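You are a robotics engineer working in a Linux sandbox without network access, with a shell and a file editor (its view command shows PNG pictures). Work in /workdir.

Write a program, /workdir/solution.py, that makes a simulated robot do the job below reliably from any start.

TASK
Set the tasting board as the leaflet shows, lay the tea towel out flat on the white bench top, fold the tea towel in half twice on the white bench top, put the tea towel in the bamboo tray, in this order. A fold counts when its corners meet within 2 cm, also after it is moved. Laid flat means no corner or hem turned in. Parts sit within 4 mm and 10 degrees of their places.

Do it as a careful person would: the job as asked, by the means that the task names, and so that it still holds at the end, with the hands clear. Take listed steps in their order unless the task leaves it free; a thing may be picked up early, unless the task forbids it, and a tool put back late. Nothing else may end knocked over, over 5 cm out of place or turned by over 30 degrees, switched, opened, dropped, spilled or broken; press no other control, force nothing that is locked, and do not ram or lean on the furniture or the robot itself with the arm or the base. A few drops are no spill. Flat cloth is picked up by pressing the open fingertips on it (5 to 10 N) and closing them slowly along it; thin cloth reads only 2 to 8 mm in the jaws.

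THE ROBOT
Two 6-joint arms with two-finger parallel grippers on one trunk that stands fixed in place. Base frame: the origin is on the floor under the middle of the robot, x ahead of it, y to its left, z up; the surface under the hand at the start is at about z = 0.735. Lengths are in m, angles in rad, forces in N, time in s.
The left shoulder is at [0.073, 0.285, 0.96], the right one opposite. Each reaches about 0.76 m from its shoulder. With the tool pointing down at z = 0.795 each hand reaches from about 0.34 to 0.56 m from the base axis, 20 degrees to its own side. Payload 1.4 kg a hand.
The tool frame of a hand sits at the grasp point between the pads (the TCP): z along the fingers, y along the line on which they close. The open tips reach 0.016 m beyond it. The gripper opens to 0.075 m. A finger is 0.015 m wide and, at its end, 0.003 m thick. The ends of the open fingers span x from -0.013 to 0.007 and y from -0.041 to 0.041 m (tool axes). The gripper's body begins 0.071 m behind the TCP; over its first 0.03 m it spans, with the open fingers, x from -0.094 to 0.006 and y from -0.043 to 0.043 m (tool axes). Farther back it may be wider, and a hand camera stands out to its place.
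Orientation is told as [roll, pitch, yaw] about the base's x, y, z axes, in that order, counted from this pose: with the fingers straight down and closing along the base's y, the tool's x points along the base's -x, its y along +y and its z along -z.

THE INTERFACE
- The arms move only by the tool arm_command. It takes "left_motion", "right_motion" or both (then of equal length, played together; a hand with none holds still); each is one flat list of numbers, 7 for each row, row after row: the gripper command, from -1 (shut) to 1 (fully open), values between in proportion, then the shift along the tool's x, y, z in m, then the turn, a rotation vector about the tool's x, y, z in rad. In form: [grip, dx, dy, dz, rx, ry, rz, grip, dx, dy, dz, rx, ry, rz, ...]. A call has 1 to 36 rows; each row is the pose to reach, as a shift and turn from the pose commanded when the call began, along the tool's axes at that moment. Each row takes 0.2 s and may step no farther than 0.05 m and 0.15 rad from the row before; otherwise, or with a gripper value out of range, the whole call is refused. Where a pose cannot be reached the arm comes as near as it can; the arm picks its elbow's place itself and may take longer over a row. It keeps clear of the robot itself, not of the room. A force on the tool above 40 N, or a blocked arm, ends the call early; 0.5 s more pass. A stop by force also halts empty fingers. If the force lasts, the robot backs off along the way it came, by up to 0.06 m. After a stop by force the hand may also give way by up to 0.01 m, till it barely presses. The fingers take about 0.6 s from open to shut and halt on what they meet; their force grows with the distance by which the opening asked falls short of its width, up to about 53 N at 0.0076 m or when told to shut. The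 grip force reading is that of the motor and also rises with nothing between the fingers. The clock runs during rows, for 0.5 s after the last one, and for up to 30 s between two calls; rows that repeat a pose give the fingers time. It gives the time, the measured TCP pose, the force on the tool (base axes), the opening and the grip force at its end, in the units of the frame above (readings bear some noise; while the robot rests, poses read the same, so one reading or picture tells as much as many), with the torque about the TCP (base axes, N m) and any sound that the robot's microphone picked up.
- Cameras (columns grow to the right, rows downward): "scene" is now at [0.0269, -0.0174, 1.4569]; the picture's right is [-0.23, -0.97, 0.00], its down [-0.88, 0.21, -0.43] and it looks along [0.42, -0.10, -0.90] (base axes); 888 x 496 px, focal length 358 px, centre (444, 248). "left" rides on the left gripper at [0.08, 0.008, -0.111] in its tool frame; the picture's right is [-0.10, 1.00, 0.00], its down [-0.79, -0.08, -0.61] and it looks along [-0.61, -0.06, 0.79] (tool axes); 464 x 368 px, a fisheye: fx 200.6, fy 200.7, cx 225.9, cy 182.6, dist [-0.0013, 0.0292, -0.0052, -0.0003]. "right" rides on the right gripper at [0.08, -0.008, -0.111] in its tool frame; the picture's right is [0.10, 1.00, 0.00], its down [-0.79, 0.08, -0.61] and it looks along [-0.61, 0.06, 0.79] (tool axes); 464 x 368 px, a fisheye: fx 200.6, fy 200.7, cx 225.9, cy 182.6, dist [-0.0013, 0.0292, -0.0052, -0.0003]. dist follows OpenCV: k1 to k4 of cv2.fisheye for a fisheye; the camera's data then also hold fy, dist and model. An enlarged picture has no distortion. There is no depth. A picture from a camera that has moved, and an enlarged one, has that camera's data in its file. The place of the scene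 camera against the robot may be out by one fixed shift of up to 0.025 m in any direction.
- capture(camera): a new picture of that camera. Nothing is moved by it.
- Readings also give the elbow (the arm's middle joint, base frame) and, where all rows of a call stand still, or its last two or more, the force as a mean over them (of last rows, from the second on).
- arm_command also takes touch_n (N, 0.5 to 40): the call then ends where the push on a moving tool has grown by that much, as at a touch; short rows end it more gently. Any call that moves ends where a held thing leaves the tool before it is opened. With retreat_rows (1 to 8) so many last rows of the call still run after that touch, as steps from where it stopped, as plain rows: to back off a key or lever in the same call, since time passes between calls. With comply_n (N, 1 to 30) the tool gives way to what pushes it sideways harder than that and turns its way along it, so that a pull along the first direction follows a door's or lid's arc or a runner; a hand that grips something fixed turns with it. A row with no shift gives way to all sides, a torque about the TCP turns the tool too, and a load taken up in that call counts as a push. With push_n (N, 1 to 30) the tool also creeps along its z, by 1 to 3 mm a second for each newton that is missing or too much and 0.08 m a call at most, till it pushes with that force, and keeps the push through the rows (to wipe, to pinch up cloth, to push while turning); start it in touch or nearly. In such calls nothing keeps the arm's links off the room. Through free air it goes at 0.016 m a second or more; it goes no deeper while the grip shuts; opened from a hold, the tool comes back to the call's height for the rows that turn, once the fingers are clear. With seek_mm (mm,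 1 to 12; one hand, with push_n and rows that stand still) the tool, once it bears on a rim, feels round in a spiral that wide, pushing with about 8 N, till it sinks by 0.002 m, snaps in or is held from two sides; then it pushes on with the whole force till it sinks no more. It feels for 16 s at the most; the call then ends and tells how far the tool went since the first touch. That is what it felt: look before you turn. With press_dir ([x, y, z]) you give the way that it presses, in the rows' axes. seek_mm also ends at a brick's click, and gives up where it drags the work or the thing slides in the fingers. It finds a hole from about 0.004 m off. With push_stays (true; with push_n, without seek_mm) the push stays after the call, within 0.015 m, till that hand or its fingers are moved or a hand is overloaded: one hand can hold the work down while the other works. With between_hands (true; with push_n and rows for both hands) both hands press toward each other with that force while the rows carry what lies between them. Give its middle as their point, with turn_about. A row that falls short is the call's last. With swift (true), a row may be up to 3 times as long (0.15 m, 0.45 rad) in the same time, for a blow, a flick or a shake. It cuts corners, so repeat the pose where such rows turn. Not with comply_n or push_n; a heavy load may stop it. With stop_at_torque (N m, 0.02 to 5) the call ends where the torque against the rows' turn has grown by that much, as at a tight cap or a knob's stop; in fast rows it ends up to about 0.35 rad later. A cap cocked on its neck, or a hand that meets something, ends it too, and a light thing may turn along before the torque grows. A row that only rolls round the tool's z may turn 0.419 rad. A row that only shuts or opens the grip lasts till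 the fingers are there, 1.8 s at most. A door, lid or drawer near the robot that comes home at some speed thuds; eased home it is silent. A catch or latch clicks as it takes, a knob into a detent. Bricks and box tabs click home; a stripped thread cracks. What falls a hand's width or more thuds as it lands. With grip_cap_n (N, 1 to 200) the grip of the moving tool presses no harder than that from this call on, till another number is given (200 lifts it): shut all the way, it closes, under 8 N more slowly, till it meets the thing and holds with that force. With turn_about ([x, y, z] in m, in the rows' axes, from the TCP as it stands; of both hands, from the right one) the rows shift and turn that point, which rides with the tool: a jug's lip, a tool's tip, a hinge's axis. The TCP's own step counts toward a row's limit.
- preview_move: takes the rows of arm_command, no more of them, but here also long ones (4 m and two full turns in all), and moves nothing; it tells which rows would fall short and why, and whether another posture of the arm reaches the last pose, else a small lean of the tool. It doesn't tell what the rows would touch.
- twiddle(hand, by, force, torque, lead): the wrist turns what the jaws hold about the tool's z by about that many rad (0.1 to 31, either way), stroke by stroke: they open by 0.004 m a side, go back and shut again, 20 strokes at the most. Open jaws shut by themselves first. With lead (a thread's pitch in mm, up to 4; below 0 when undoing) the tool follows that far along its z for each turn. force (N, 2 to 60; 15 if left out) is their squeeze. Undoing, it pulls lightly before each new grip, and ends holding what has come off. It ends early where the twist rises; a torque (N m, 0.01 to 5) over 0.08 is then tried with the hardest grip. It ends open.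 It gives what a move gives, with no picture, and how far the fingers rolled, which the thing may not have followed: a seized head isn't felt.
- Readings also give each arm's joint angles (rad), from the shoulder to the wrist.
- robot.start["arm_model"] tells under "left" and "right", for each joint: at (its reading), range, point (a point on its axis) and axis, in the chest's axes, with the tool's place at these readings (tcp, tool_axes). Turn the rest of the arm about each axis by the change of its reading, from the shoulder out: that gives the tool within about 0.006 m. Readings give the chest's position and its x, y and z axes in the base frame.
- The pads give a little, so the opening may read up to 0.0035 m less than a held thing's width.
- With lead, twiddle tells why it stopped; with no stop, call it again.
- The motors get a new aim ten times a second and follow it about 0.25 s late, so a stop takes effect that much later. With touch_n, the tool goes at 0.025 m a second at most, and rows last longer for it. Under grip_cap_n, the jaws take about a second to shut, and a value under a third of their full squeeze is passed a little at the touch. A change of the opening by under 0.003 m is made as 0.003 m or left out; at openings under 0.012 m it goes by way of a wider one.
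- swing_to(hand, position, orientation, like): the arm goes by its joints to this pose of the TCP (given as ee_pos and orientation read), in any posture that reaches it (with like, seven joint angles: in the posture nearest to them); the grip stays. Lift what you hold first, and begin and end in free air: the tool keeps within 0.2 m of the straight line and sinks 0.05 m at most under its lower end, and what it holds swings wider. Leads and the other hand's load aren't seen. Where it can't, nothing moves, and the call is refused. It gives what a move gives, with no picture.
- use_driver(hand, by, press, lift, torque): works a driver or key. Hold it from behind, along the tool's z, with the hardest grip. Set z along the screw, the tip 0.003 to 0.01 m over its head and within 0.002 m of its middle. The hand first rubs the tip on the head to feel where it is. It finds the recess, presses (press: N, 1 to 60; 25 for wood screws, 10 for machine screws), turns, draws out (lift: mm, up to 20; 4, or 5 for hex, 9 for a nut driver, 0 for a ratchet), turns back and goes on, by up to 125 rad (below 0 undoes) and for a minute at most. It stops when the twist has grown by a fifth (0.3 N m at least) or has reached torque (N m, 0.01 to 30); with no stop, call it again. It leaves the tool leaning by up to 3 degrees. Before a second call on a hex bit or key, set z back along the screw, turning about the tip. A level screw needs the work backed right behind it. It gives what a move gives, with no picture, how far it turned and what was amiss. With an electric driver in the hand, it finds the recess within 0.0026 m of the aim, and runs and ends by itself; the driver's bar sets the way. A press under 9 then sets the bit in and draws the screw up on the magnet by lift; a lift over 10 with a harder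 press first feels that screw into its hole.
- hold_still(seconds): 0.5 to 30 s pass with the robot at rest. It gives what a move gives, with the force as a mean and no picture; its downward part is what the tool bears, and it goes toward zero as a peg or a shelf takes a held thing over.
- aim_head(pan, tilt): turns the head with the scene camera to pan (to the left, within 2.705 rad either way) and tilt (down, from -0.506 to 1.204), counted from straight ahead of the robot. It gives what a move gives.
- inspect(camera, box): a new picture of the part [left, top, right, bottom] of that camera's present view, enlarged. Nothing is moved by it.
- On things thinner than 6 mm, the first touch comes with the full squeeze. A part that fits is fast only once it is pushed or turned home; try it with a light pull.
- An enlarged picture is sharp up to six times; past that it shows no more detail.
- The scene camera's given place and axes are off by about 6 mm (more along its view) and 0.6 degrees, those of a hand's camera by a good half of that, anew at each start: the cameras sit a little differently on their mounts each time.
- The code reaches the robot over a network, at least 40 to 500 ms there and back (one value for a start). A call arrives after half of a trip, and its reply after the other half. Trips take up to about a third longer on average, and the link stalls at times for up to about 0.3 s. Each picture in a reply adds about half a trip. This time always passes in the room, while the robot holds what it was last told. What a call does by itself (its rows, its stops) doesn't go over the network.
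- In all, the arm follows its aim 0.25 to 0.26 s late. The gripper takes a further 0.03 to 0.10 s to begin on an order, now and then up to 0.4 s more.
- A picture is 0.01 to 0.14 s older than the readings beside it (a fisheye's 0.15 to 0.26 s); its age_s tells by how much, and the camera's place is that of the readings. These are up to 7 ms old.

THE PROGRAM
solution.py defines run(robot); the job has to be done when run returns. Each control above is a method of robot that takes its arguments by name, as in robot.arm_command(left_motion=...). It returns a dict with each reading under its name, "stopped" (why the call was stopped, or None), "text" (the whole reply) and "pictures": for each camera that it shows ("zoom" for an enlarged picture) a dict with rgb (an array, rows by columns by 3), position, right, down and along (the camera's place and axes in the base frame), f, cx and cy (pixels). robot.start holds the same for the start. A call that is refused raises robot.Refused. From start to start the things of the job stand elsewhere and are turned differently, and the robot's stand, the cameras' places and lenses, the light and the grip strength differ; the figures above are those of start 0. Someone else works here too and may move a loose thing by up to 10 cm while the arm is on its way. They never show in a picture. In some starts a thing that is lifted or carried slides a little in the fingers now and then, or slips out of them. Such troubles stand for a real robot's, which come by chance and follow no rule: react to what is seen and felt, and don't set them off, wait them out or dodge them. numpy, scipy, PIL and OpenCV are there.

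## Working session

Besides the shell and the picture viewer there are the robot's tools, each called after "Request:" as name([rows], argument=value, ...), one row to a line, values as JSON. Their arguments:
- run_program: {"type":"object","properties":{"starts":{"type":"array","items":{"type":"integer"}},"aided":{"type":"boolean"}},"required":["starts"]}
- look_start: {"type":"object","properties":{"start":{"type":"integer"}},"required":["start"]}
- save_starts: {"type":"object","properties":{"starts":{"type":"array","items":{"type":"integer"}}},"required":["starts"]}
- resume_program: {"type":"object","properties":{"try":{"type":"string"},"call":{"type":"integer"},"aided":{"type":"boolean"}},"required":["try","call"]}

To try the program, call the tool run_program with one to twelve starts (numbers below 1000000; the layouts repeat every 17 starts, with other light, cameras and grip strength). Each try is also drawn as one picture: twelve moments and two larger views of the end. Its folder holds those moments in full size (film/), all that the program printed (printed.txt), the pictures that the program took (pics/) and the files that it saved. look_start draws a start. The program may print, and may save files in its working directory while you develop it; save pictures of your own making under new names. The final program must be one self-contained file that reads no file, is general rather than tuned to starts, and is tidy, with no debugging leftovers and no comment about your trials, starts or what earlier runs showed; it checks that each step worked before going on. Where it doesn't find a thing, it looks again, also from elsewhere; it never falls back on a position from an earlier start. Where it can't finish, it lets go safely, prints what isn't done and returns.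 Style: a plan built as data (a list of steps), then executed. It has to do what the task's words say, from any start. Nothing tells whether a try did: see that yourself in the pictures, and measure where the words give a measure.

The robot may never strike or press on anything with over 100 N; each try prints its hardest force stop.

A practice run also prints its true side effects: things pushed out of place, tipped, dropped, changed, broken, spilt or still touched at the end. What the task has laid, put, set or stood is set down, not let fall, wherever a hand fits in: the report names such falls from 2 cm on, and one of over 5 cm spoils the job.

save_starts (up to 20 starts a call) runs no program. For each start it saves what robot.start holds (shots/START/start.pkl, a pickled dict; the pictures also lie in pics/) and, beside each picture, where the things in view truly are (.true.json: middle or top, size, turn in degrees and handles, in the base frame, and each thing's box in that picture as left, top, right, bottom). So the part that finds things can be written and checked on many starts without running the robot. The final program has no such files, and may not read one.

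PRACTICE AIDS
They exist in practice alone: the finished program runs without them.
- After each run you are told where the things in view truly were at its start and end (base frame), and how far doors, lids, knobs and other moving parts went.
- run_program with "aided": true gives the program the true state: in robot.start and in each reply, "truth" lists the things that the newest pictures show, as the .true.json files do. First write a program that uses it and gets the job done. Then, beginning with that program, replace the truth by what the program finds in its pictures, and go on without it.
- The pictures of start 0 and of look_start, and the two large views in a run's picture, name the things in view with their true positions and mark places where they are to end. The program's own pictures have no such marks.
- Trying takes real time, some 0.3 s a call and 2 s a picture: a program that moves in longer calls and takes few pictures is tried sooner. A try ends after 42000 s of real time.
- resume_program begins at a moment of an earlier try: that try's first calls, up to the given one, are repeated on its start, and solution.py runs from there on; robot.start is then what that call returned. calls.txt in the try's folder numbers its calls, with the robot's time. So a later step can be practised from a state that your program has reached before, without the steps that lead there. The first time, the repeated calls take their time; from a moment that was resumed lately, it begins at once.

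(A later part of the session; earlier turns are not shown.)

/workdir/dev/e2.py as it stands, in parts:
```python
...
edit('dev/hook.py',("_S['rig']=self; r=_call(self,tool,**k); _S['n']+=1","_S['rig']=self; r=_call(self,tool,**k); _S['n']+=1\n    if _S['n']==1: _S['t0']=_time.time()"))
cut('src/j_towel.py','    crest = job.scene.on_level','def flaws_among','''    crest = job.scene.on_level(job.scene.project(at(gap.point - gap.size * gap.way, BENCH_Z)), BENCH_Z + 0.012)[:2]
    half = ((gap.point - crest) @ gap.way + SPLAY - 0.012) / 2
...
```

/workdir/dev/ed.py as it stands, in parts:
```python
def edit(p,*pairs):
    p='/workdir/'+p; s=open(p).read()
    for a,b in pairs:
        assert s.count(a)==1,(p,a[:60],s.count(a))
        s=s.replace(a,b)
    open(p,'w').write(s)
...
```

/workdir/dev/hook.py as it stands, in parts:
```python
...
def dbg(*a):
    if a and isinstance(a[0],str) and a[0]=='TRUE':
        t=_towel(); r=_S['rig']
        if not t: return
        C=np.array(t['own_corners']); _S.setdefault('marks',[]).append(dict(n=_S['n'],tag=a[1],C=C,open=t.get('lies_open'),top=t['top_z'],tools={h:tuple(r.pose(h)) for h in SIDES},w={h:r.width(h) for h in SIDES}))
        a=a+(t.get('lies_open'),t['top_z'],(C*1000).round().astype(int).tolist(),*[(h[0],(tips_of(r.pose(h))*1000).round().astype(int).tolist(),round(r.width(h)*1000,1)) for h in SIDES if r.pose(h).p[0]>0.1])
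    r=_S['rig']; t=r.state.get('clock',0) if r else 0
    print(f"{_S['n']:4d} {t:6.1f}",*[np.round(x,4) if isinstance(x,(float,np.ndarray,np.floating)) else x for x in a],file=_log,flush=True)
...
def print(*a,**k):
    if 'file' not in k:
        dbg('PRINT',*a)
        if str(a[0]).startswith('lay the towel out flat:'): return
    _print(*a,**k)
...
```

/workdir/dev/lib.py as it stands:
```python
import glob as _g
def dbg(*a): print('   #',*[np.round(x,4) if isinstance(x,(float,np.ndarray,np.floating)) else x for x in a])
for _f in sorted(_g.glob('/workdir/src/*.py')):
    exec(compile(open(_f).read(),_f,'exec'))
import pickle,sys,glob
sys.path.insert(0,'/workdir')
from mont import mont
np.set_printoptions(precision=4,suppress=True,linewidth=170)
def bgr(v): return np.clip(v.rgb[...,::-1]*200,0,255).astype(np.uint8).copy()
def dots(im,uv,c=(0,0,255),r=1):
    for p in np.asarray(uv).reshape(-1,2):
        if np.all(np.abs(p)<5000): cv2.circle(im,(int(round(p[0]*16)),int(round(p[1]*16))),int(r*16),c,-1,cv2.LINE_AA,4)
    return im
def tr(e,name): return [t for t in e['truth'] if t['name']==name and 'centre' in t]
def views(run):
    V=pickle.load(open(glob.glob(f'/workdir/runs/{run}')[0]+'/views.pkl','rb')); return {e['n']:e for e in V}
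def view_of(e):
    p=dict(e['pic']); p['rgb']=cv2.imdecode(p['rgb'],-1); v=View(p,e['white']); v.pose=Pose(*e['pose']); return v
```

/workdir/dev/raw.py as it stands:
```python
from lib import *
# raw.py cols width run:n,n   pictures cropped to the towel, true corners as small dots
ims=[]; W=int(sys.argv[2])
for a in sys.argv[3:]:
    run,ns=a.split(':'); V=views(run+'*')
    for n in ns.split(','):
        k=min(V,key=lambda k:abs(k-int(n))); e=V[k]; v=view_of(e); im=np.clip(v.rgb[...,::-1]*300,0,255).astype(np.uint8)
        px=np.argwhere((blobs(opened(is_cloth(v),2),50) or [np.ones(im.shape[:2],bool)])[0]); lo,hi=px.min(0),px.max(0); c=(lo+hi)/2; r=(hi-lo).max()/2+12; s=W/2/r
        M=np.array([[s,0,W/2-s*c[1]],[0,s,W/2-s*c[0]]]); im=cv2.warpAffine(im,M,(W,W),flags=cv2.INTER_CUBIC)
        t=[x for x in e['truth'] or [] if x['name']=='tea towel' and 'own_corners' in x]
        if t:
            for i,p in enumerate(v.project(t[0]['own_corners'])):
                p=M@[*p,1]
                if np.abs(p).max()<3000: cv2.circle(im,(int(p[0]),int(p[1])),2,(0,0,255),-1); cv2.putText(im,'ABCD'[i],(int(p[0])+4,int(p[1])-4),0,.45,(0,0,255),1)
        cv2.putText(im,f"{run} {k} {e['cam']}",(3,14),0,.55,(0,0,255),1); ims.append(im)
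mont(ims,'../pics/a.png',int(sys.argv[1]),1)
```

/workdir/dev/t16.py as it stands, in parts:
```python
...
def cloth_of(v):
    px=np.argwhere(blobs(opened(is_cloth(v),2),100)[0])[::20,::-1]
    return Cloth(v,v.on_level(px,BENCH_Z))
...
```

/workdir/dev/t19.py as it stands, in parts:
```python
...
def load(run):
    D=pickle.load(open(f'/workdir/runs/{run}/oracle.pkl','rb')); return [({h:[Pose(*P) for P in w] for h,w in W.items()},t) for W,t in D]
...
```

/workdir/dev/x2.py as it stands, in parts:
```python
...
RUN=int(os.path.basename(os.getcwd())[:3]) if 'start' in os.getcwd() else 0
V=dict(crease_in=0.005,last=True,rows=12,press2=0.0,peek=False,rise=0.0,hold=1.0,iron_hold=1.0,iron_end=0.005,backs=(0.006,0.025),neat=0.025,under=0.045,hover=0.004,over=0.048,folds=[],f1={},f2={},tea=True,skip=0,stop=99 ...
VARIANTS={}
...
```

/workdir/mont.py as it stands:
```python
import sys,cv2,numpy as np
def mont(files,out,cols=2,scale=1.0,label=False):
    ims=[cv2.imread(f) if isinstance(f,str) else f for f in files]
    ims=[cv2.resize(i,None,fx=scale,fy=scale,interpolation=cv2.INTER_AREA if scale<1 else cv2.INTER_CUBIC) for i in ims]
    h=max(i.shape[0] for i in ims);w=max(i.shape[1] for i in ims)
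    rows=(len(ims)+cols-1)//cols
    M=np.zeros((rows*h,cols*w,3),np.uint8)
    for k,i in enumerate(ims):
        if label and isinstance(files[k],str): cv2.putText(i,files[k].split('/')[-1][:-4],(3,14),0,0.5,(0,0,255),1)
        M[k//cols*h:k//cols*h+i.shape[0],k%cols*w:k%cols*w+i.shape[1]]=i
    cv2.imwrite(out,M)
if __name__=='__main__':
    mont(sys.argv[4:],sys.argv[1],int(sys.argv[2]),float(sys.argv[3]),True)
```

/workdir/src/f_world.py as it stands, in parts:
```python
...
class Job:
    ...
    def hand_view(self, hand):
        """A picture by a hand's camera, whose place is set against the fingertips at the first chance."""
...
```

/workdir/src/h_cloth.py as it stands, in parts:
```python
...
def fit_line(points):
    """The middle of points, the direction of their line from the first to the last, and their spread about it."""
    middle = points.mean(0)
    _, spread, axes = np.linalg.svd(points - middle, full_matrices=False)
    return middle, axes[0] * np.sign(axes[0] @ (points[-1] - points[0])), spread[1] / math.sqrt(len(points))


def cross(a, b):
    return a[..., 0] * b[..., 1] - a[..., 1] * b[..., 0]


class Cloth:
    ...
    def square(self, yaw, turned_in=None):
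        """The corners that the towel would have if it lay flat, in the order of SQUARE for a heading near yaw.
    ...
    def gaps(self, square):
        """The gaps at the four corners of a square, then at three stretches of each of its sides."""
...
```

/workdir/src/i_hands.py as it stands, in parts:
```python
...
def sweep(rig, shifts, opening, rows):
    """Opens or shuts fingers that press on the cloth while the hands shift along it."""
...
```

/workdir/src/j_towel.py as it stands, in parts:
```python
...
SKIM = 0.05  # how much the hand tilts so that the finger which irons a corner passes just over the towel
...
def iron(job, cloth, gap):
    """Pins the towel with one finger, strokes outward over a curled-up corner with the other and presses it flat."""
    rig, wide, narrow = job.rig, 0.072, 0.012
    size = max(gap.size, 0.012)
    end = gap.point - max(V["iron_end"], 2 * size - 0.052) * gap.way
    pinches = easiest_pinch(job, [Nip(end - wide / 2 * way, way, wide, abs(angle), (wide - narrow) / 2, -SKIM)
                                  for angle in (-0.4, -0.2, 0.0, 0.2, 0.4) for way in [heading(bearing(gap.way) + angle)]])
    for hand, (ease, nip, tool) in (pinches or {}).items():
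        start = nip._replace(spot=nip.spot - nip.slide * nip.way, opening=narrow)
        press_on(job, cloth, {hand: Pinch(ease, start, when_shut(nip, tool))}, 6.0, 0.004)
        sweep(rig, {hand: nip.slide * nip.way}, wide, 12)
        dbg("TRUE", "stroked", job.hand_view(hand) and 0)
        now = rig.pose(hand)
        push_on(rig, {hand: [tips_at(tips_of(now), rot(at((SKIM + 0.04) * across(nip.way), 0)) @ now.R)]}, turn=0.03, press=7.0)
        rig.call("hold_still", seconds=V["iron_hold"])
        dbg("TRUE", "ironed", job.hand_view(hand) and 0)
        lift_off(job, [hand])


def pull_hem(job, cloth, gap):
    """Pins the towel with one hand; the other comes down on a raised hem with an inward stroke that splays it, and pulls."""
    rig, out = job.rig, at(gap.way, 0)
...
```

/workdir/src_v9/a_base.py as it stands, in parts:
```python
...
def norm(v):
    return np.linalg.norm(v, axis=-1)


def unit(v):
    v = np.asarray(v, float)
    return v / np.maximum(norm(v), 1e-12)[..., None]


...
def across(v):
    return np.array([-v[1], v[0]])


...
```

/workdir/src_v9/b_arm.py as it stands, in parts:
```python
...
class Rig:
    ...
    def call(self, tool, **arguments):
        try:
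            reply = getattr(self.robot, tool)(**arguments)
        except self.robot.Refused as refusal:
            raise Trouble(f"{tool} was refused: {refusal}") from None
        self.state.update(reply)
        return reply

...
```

Request:
resume_program(try="037_start220", call=590, aided=true)

```text
start 220: the program ran to its end; ended at 1213 s after 251 calls; force stops 0; side effects: none; picture: runs/059_start220/film.png
truly, at the start (base frame, m): tasting board middle [0.452, -0.4, 0.743], turned -78.0 degrees; clay teapot middle [0.449, -0.223, 0.759], turned -156.0 degrees; teapot lid middle [0.289, -0.421, 0.748], turned 96.0 degrees; tasting cup middle [0.29, -0.345, 0.752], turned 76.0 degrees; tasting cup middle [0.331, -0.065, 0.752], turned 4.0 degrees; tasting cup middle [0.312, -0.242, 0.752], turned -174.0 degrees; tea towel middle [0.437, 0.017, 0.75], its own corners [[0.392, 0.132, 0.736], [0.387, 0.024, 0.736], [0.512, -0.058, 0.736], [0.51, 0.089, 0.736]], 34% lying open; white bench top top [0.57, -0.01, 0.735], turned -90.0 degrees; bamboo tray top [0.41, 0.325, 0.739], turned -90.0 degrees; bamboo tray middle [0.41, 0.325, 0.746], turned -90.0 degrees
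truly, at the end (base frame, m): tasting board middle [0.452, -0.4, 0.743], turned -78.0 degrees; clay teapot middle [0.487, -0.395, 0.769], turned -78.0 degrees; teapot lid middle [0.488, -0.393, 0.799], turned 119.0 degrees; tasting cup middle [0.398, -0.344, 0.762], turned 58.0 degrees; tasting cup middle [0.428, -0.473, 0.762], turned -64.0 degrees; tasting cup middle [0.412, -0.408, 0.762], turned 59.0 degrees; tea towel middle [0.42, 0.308, 0.744], its own corners [[0.483, 0.23, 0.742], [0.49, 0.237, 0.741], [0.484, 0.235, 0.747], [0.477, 0.229, 0.743]], 26% lying open; white bench top top [0.57, -0.01, 0.735], turned -90.0 degrees; bamboo tray top [0.41, 0.325, 0.739], turned -90.0 degrees
spread  0.97 [282 283] t=372
fold_once  0.49 [ 2 23] t=555
fold_agai  0.26 [69 69 69] t=895
check_tra  0.26 [10 10 15] t=1064
real 1063 clock 1212.1 calls 244
```

```bash
cd /workdir/runs/059_start220; cut -c1-230 dbg.txt | grep -E "TRUE (look|ironed|pulled|laid|out|shut|slid)|GAPS|MEND|LAY|FOLDED|STOP|PRINT|TRAY|Error" | sed -e "s/('[lr]', \[[^]]*\], /(/g"
```

```text
   7  769.3 TRUE look 0.95 0.755 [[292, 132, 741], [563, 96, 754], [577, -165, 736], [291, -148, 751]]
   7  769.3 GAPS None 10/10 2/3 17/18 3/6 |0,0,0 |0,0,1 |0,0,0 |6,23,8 0.9782
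   7  769.3 MEND 14 0.023
  23  798.6 TRUE pulled [-22.148  10.546   2.515] 34.4021 [[3.8, -1.5, 3.2], [0.3, -1.2, 8.4]] 0.97 0.754 [[294, 140, 743], [560, 95, 754], [561, -164, 736], [279, -136, 754]] (73.9) (73.9
  28  807.4 TRUE look 0.97 0.754 [[294, 142, 743], [560, 95, 754], [562, -164, 736], [279, -136, 754]]
  28  807.4 GAPS None 14/12 2/4 19/16 3/4 |0,0,0 |0,0,0 |0,1,0 |1,0,0 1.001
  28  807.4 MEND 2 0.0156
  46  854.2 TRUE ironed 0 0.98 0.754 [[301, 148, 743], [596, 117, 735], [562, -166, 736], [280, -134, 754]] (71.6)
  51  862.6 TRUE look 0.98 0.756 [[301, 148, 743], [587, 113, 756], [562, -166, 736], [280, -134, 754]]
  51  862.6 GAPS None 13/13 4/4 4/4 1/4 |0,0,0 |0,0,1 |0,0,0 |0,0,0 1.0101
  51  862.6 MEND 0 0.0129
  67  907.9 TRUE ironed 0 0.96 0.756 [[300, 144, 743], [586, 114, 756], [562, -167, 736], [281, -143, 743]] (71.6)
  72  917.7 TRUE look 0.97 0.756 [[300, 144, 743], [586, 114, 756], [562, -167, 736], [281, -141, 748]]
  72  917.7 GAPS None 8/6 4/4 3/4 3/4 |0,0,0 |2,0,2 |0,0,0 |0,0,3 1.004
  72  917.7 PRINT spread  0.97 [282 283] t=372
  75  917.7 TRUE look 0.97 0.756 [[300, 144, 743], [586, 114, 756], [562, -167, 736], [281, -141, 748]]
 103  964.4 TRUE shut 0.88 0.756 [[320, 148, 742], [571, 121, 756], [554, -164, 736], [300, -143, 749]] (1.7) (2.6)
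 112  977.8 TRUE laid [[0.72, -0.0, -0.7], [0.71, -0.13, -0.7]] 0.5 0.759 [[535, 140, 739], [532, 130, 759], [542, -154, 739], [541, -155, 736]] (1.7) (2.6)
 115  982.3 TRUE out 0.49 0.759 [[536, 141, 739], [532, 131, 759], [541, -152, 738], [540, -153, 736]] (11.6) (11.9)
 116  984.0 PRINT fold_once  0.49 [ 2 23] t=555
 120  991.3 TRUE look 0.49 0.759 [[536, 141, 739], [532, 131, 759], [541, -152, 738], [540, -153, 736]]
 120  991.3 FOLDED 1 [0.297 0.145 0.297 0.143] [0.148 0.303 0.148 0.303] [0.008 0.    0.004 0.005] 0.5036
 143 1033.2 PRINT press_cre  0.5 [ 2 23] t=633
 147 1039.0 TRUE look 0.5 0.759 [[532, 144, 739], [529, 133, 759], [540, -150, 738], [539, -151, 736]]
 147 1039.0 FOLDED 1 [0.297 0.151 0.298 0.142] [0.302 0.15  0.302 0.15 ] [0.013 0.001 0.005 0.004] 0.5125
 157 1062.2 TRUE slid [5.8, 2.7, 4.3] 0.49 0.759 [[272, 26, 739], [283, 24, 759], [561, 70, 737], [562, 69, 736]] (74.9)
 158 1064.1 PRINT turn_leng  0.5 [ 2 23] t=689
 162 1071.6 TRUE look 0.5 0.759 [[267, 20, 739], [278, 18, 759], [555, 71, 738], [556, 70, 736]]
 162 1071.6 FOLDED 1 [0.293 0.148 0.301 0.147] [0.149 0.301 0.149 0.301] [0.016 0.    0.007 0.004] 0.5107
 187 1113.0 TRUE shut 0.42 0.767 [[302, 42, 739], [313, 38, 759], [526, 76, 738], [526, 76, 736]] (3.6) (4.3)
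 196 1126.6 TRUE laid [[0.49, 0.73, -0.48], [0.48, -0.73, -0.48]] 0.25 0.77 [[517, 64, 736], [461, 24, 736], [518, 65, 737], [520, 59, 737]] (3.3) (4.3)
 199 1131.1 TRUE out 0.26 0.766 [[518, 64, 736], [462, 24, 736], [517, 66, 738], [522, 59, 737]] (13.5) (13.9)
 200 1132.8 PRINT fold_agai  0.26 [69 69 69] t=895
 204 1139.9 TRUE look 0.26 0.766 [[518, 64, 736], [462, 24, 736], [517, 66, 738], [522, 59, 737]]
 204 1139.9 FOLDED 2 [0.154 0.148 0.142 0.152] [0.151 0.162 0.151 0.162] [0.005 0.003 0.001 0.008] 0.2638
 214 1162.3 TRUE slid [6.0, 3.8, 5.7] 0.26 0.768 [[526, -22, 736], [473, 21, 736], [528, -21, 739], [522, -28, 737]] (72.6)
 215 1164.0 PRINT turn_to_t  0.27 [68 69 69] t=953
 219 1170.3 TRUE look 0.27 0.767 [[526, -22, 736], [473, 21, 736], [528, -20, 739], [522, -28, 737]]
 219 1170.3 FOLDED 2 [0.162 0.149 0.132 0.155] [0.154 0.156 0.154 0.156] [0.    0.011 0.002 0.01 ] 0.2605
 235 1194.5 TRUE shut 0.26 0.766 [[537, -53, 736], [484, -10, 736], [539, -52, 738], [533, -60, 737]] (1.7)
 236 1201.6 TRUE laid 0.26 0.772 [[483, 231, 742], [490, 238, 741], [484, 235, 747], [477, 229, 743]] (1.7)
 239 1206.3 TRUE out 0.26 0.771 [[483, 230, 742], [490, 237, 741], [484, 235, 747], [477, 229, 743]] (13.9)
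 240 1208.0 PRINT put_in_tr  0.26 [10 10 15] t=1058
 244 1212.1 TRUE look 0.26 0.771 [[483, 230, 742], [490, 237, 741], [484, 235, 747], [477, 229, 743]]
 244 1212.1 FOLDED 2 [0.158 0.153 0.13  0.157] [0.152 0.158 0.152 0.158] [0.001 0.008 0.003 0.006] 0.2628
 244 1212.1 TRAY [[-0.074, -0.091], [0.078, -0.099], [0.086, 0.059], [-0.066, 0.067]]
 244 1212.1 PRINT check_tra  0.26 [10 10 15] t=1064
```

```bash
cd /workdir/runs/059_start220; cut -c1-230 dbg.txt | awk '$1>=180 && $1<=236' | grep -E "TRUE"; cd ../../dev; python3 raw.py 4 400 059:162,191,193,204 059:116,219,232,244
```

```text
 184 1102.1 TRUE pressed 0.5 0.759 [[267, 20, 739], [278, 18, 759], [555, 71, 738], [556, 70, 736]] ('l', [425, 37, 737], 66.0) ('r', [440, -74, 737], 38.9)
 185 1110.9 TRUE gathered False 0.42 0.767 [[295, 36, 739], [306, 33, 759], [524, 77, 738], [525, 77, 736]] ('l', [426, 36, 737], 11.2) ('r', [441, -72, 737], 10.9)
 187 1113.0 TRUE shut 0.42 0.767 [[302, 42, 739], [313, 38, 759], [526, 76, 738], [526, 76, 736]] ('l', [428, 35, 739], 3.6) ('r', [444, -76, 739], 4.3)
 188 1114.1 TRUE lifted 0.41 0.787 [[307, 40, 739], [319, 36, 760], [524, 76, 737], [525, 76, 736]] ('l', [430, 34, 760], 3.6) ('r', [451, -77, 762], 4.3)
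 193 1118.9 TRUE hung [0, 0] 0.09 0.918 [[412, 44, 771], [380, 33, 786], [446, 49, 775], [432, 42, 771]] ('l', [428, 36, 891], 3.6) ('r', [450, -76, 902], 4.3)
 195 1123.7 TRUE ready 0.09 0.919 [[602, 61, 772], [569, 52, 784], [654, 54, 783], [634, 47, 775]] ('l', [617, 49, 890], 3.3) ('r', [619, -61, 905], 4.3)
 196 1126.6 TRUE laid [[0.49, 0.73, -0.48], [0.48, -0.73, -0.48]] 0.25 0.77 [[517, 64, 736], [461, 24, 736], [518, 65, 737], [520, 59, 737]] ('l', [414, 50, 746], 3.3) ('r', [407, -63, 751], 4.3)
 198 1129.4 TRUE opened 0.24 0.784 [[518, 64, 736], [462, 24, 736], [518, 66, 738], [522, 59, 737]] ('l', [425, 50, 758], 13.5) ('r', [423, -67, 763], 13.9)
 199 1131.1 TRUE out 0.26 0.766 [[518, 64, 736], [462, 24, 736], [517, 66, 738], [522, 59, 737]] ('l', [382, 53, 767], 13.5) ('r', [385, -73, 773], 13.9)
 204 1139.9 TRUE look 0.26 0.766 [[518, 64, 736], [462, 24, 736], [517, 66, 738], [522, 59, 737]]
 213 1156.6 TRUE pressed 0.26 0.767 [[517, 63, 736], [461, 24, 736], [515, 66, 739], [521, 58, 737]] ('r', [460, -3, 739], 72.6)
 214 1162.3 TRUE slid [6.0, 3.8, 5.7] 0.26 0.768 [[526, -22, 736], [473, 21, 736], [528, -21, 739], [522, -28, 737]] ('r', [426, 24, 741], 72.6)
 219 1170.3 TRUE look 0.27 0.767 [[526, -22, 736], [473, 21, 736], [528, -20, 739], [522, -28, 737]]
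 228 1186.4 TRUE down [ 0.855 -1.133  3.067] [-3.0, 2.3, 9.9] 0.27 0.767 [[526, -22, 736], [473, 21, 736], [528, -20, 739], [522, -28, 737]] ('l', [418, 103, 750], 28.4)
 229 1187.2 TRUE round [-3.345 -0.133  5.7  ] [2.0, 0.0, -4.4] 0.27 0.767 [[526, -22, 736], [473, 21, 736], [528, -20, 739], [522, -28, 737]] ('l', [414, 104, 753], 28.7)
 230 1188.7 TRUE round [ 11.555 -17.733  10.4  ] [-2.2, 0.2, 1.5] 0.26 0.766 [[528, -28, 736], [475, 15, 736], [530, -26, 738], [524, -34, 737]] ('l', [429, 87, 757], 28.7)
 231 1190.4 TRUE round [ 20.454 -41.233  11.4  ] [-2.5, 1.4, 0.9] 0.26 0.766 [[536, -51, 736], [483, -8, 736], [538, -50, 738], [532, -57, 737]] ('l', [437, 63, 758], 28.7)
 235 1194.5 TRUE shut 0.26 0.766 [[537, -53, 736], [484, -10, 736], [539, -52, 738], [533, -60, 737]] ('l', [437, 75, 753], 1.7)
 236 1201.6 TRUE laid 0.26 0.772 [[483, 231, 742], [490, 238, 741], [484, 235, 747], [477, 229, 743]] ('l', [426, 398, 756], 1.7)
```

View /workdir/pics/a.png

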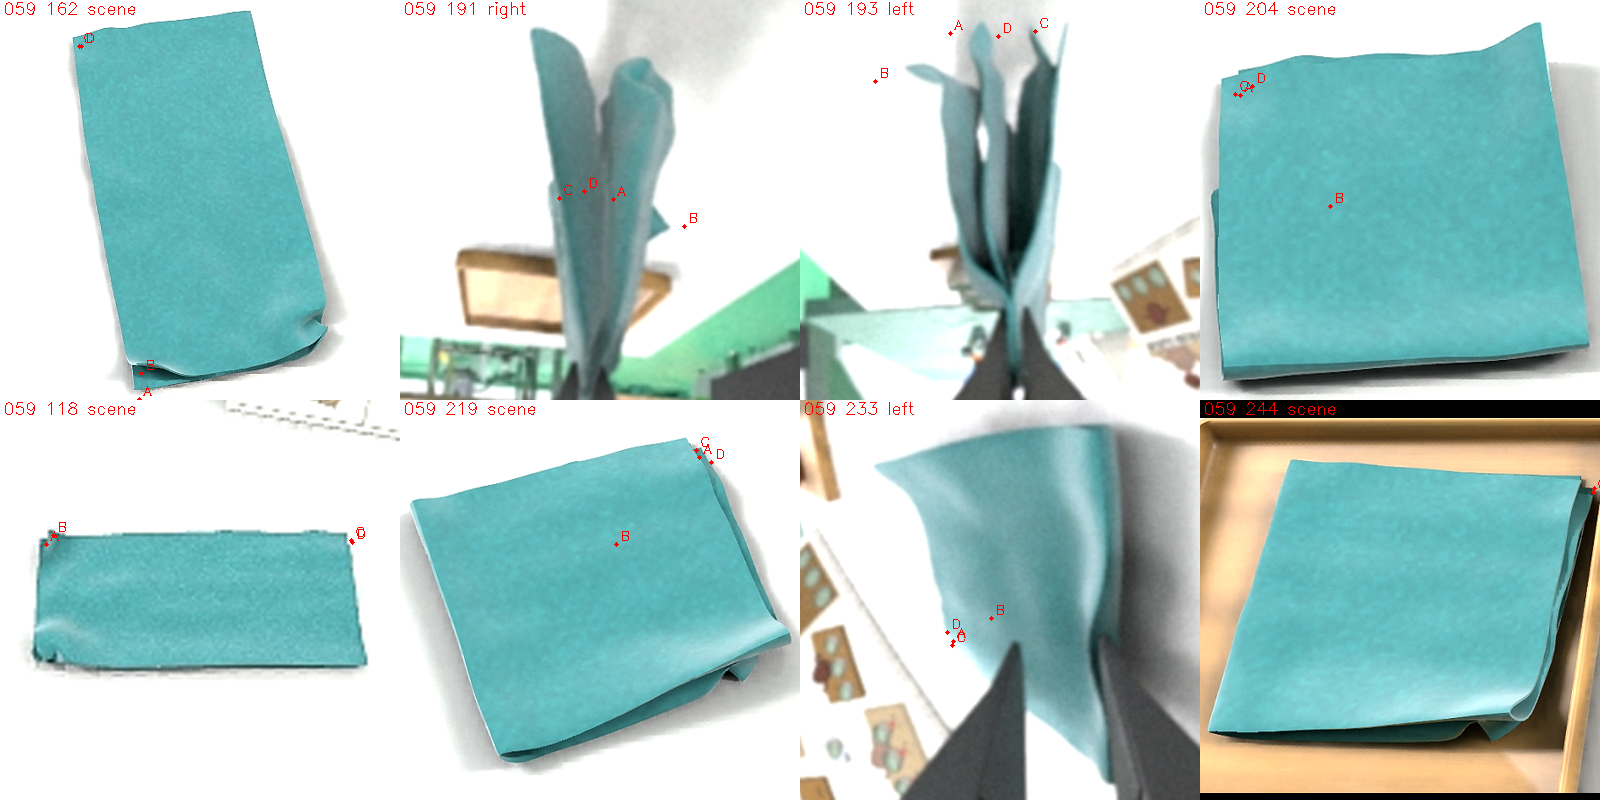

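```bash
cd /workdir/dev; cat > e3.py <<'E'
from ed import *
edit('src/j_towel.py',('''(SKIM + 0.04)''','''(SKIM + V["dip"])'''),('''        rig.call("hold_still", seconds=V["iron_hold"])
        dbg("TRUE", "ironed", job.hand_view(hand) and 0)
''','''        dbg("TRUE", "ironed", job.hand_view(hand) and 0)
        span, arch = V["crimp"]
        for opening, outer_moves in ((span, False), (arch, True), (span + 0.004, True)):
            sweep(rig, {hand: (opening - rig.opening[hand]) / 2 * nip.way * (1 if outer_moves else -1)}, opening, 8)
            dbg("TRUE", "crimp", job.hand_view(hand) and 0)
'''))
E
python3 e3.py; sed -i 's/iron_hold=1.0,/dip=0.03,crimp=(0.042,0.022),/' x2.py
cat > variants.py <<'E'
V.update(src='037_start220',folds=[],steps=['spread'],limit=2000,backs=(0.025,),last=False,neat=0.04)
_fa=flaws_among
def flaws_among(gaps,leeway):
    _S['k']=_S.get('k',0)+1
    return {2:gaps[2]} if _S['k']==1 else {0:gaps[0]._replace(cut=0.012)} if _S['k']==2 else {}
E
python3 build.py x2.py x8.py
```

```text
2917 lines
```

Request:
resume_program(try="037_start220", call=590, aided=true)

```text
start 220: the program ran to its end; ended at 873 s after 77 calls; force stops 0; side effects: none; picture: runs/060_start220/film.png
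truly, at the start (base frame, m): tasting board middle [0.452, -0.4, 0.743], turned -78.0 degrees; clay teapot middle [0.449, -0.223, 0.759], turned -156.0 degrees; teapot lid middle [0.289, -0.421, 0.748], turned 96.0 degrees; tasting cup middle [0.29, -0.345, 0.752], turned 76.0 degrees; tasting cup middle [0.331, -0.065, 0.752], turned 4.0 degrees; tasting cup middle [0.312, -0.242, 0.752], turned -174.0 degrees; tea towel middle [0.437, 0.017, 0.75], its own corners [[0.392, 0.132, 0.736], [0.387, 0.024, 0.736], [0.512, -0.058, 0.736], [0.51, 0.089, 0.736]], 34% lying open; white bench top top [0.57, -0.01, 0.735], turned -90.0 degrees; bamboo tray top [0.41, 0.325, 0.739], turned -90.0 degrees; bamboo tray middle [0.41, 0.325, 0.746], turned -90.0 degrees
truly, at the end (base frame, m): tasting board middle [0.452, -0.4, 0.743], turned -78.0 degrees; clay teapot middle [0.487, -0.395, 0.769], turned -78.0 degrees; teapot lid middle [0.488, -0.393, 0.799], turned 119.0 degrees; tasting cup middle [0.398, -0.344, 0.762], turned 58.0 degrees; tasting cup middle [0.428, -0.473, 0.762], turned -64.0 degrees; tasting cup middle [0.412, -0.408, 0.762], turned 59.0 degrees; tea towel middle [0.434, -0.016, 0.737], its own corners [[0.292, 0.133, 0.743], [0.577, 0.122, 0.75], [0.577, -0.165, 0.736], [0.292, -0.156, 0.74]], 99% lying open; white bench top top [0.57, -0.01, 0.735], turned -90.0 degrees; bamboo tray top [0.41, 0.325, 0.739], turned -90.0 degrees
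spread  0.99 [285 285] t=217
real 216 clock 871.9 calls 75
```

```bash
cd /workdir/runs/060_start220; cut -c1-230 dbg.txt | grep -E "TRUE|GAPS|MEND|LAY|FOLDED|STOP|PRINT|TRAY|Error" | sed -e "s/('[lr]', /(/g"
```

```text
   7  769.3 TRUE look 0.95 0.755 [[292, 132, 741], [563, 96, 754], [577, -165, 736], [291, -148, 751]]
   7  769.3 GAPS None 10/10 2/3 17/18 3/6 |0,0,0 |0,0,1 |0,0,0 |6,23,8 0.9782
   7  769.3 MEND 2 0.0176
  18  790.5 TRUE pressed 0.95 0.755 [[292, 132, 741], [562, 96, 754], [577, -165, 736], [291, -148, 751]] ([551, 79, 736], 12.9)
  21  795.5 TRUE stroked 0 0.94 0.755 [[294, 133, 741], [580, 117, 736], [576, -164, 736], [291, -148, 751]] ([565, 92, 736], 69.6)
  24  798.3 TRUE ironed 0 0.94 0.755 [[293, 132, 741], [580, 120, 735], [576, -164, 736], [291, -148, 751]] ([564, 94, 737], 69.3)
  27  802.0 TRUE crimp 0 0.94 0.755 [[293, 132, 741], [579, 120, 735], [577, -164, 736], [291, -148, 751]] ([572, 104, 737], 41.6)
  30  805.7 TRUE crimp 0 0.98 0.754 [[296, 139, 743], [575, 114, 735], [583, -159, 736], [298, -145, 754]] ([572, 104, 736], 20.5)
  33  809.4 TRUE crimp 0 0.99 0.754 [[296, 139, 743], [582, 122, 735], [583, -159, 736], [298, -145, 754]] ([573, 105, 736], 46.2)
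  38  817.8 TRUE look 0.99 0.754 [[296, 139, 743], [583, 127, 741], [583, -159, 736], [298, -145, 754]]
  38  817.8 GAPS None 12/15 3/3 5/2 1/4 |0,0,0 |0,0,0 |0,0,0 |0,0,0 1.0208
  38  817.8 MEND 0 0.012
  55  843.4 TRUE pressed 0.99 0.754 [[296, 139, 743], [583, 127, 741], [583, -159, 736], [298, -146, 754]] ([356, -102, 736], 12.2)
  58  848.4 TRUE stroked 0 0.96 0.754 [[296, 138, 743], [583, 127, 741], [583, -159, 736], [314, -152, 736]] ([345, -115, 736], 69.6)
  61  851.1 TRUE ironed 0 0.96 0.75 [[296, 138, 743], [583, 127, 741], [583, -159, 736], [315, -151, 736]] ([348, -113, 738], 69.6)
  64  854.7 TRUE crimp 0 0.97 0.755 [[296, 138, 743], [583, 127, 741], [583, -159, 736], [317, -149, 736]] ([339, -120, 739], 40.9)
  67  858.4 TRUE crimp 0 0.96 0.759 [[292, 133, 743], [577, 122, 750], [577, -165, 736], [322, -144, 736]] ([340, -120, 738], 21.1)
  70  862.1 TRUE crimp 0 0.97 0.757 [[292, 133, 743], [577, 122, 750], [577, -165, 736], [315, -151, 736]] ([339, -122, 739], 45.5)
  75  871.9 TRUE look 0.99 0.75 [[292, 133, 743], [577, 122, 750], [577, -165, 736], [292, -156, 740]]
  75  871.9 GAPS None 7/3 2/4 0/1 0/4 |0,0,0 |0,0,0 |0,0,0 |0,0,1 1.0207
  75  871.9 PRINT spread  0.99 [285 285] t=217
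```

```bash
cd /workdir/dev; cat > t60.py <<'E'
from lib import *
from t16 import cloth_of
R=pickle.load(open('flat.pkl','rb'))
for name in('058_start220','059_start220','060_start220'):
    V=views(name)
    for l in open('../runs/'+name+'/dbg.txt'):
        w=l.split()
        if len(w)>3 and w[2]=='GAPS' and int(w[0])>10:
            n=int(w[0]); e=V[n]; c=cloth_of(view_of(e)); sq=c.square(0.0); t=[x for x in e['truth'] if x['name']=='tea towel'][0]; C=np.array(t['own_corners']); C=C[[np.argmin(norm(C[:,:2]-p)) for p in sq]]
            R.append(dict(run=name,n=n,sq=sq,C=C,g=[tuple(x) for x in c.gaps(sq)],line=c.line))
cam=np.array([0.03,0.0,1.457]); out=[]
for r in R:
    line=r['line']; sq=r['sq']
    for k in range(4):
        point,way,size,cut=r['g'][k]
        if size>0.016 or cut>0.016: continue
        o=unit(point-sq.mean(0)); near=np.flatnonzero(norm(line-point)<0.04); i=near[np.argmax(line[near]@o)]; idx=lambda a,b:line[np.arange(i+a,i+b)%len(line)]
        a,u,_=fit_line(idx(-90,-35)); b,v,_=fit_line(idx(35,90)); meet=a+u*cross(b-a,v)/cross(u,v)
        par=(point-cam[:2])/(cam[2]-0.736); d=line[i]-meet
        ang=np.degrees(np.arccos(-fit_line(idx(-14,-2))[1]@fit_line(idx(2,14))[1]))
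        out.append((k,(r['C'][k,2]-0.736)*1e3,d@unit(par)*1e3,d@o*1e3,d@across(o)*np.sign(par@across(o))*1e3,ang,cut*1e3))
out=np.array(out); pickle.dump(out,open('t60.pkl','wb'))
for far in (1,0):
    s=out[np.isin(out[:,0],(1,2))==far]; print('far' if far else 'near',len(s))
    for lo,hi in((-3,3),(3,7),(7,10),(10,13),(13,16),(16,30)):
        q=s[(s[:,1]>=lo)&(s[:,1]<hi)]
        if len(q): print(lo,hi,len(q),*[f"{n}:{np.percentile(q[:,j],[5,50,95]).round(0).astype(int).tolist()}" for j,n in((2,'par'),(3,'out'),(4,'lat'),(5,'ang'),(6,'cut'))])
E
python3 t60.py
```

```text
far 137
-3 3 82 par:[-7, -2, 3] out:[-8, -3, 2] lat:[-5, 1, 6] ang:[86, 102, 126] cut:[2, 4, 10]
3 7 26 par:[-9, -2, 4] out:[-10, -3, 6] lat:[-5, 0, 4] ang:[77, 95, 115] cut:[1, 2, 10]
7 10 9 par:[-11, -3, 14] out:[-12, -3, 9] lat:[-2, 0, 14] ang:[86, 93, 119] cut:[1, 2, 12]
10 13 4 par:[-6, -1, -1] out:[-6, -1, 0] lat:[-2, -1, 1] ang:[86, 88, 131] cut:[1, 2, 9]
13 16 5 par:[-6, -1, 11] out:[-6, 0, 5] lat:[-2, -1, 10] ang:[72, 90, 109] cut:[1, 5, 9]
16 30 11 par:[-5, -1, 9] out:[-7, -5, 5] lat:[0, 9, 13] ang:[65, 98, 132] cut:[4, 11, 12]
near 131
-3 3 77 par:[-13, 0, 7] out:[-10, -3, 7] lat:[-14, -1, 6] ang:[84, 93, 104] cut:[2, 4, 9]
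3 7 30 par:[-7, 0, 15] out:[-17, -3, 0] lat:[-7, -1, 9] ang:[83, 94, 106] cut:[1, 3, 6]
7 10 11 par:[-5, -3, 1] out:[-4, -1, 1] lat:[-5, -4, 2] ang:[88, 95, 103] cut:[2, 4, 5]
10 13 6 par:[0, 2, 9] out:[-5, -1, 16] lat:[0, 2, 23] ang:[26, 113, 121] cut:[2, 7, 9]
13 16 2 par:[1, 4, 6] out:[-14, -10, -7] lat:[2, 2, 3] ang:[120, 121, 122] cut:[8, 9, 9]
16 30 5 par:[4, 6, 6] out:[-12, -12, -11] lat:[1, 2, 3] ang:[1, 6, 10] cut:[13, 13, 13]
```

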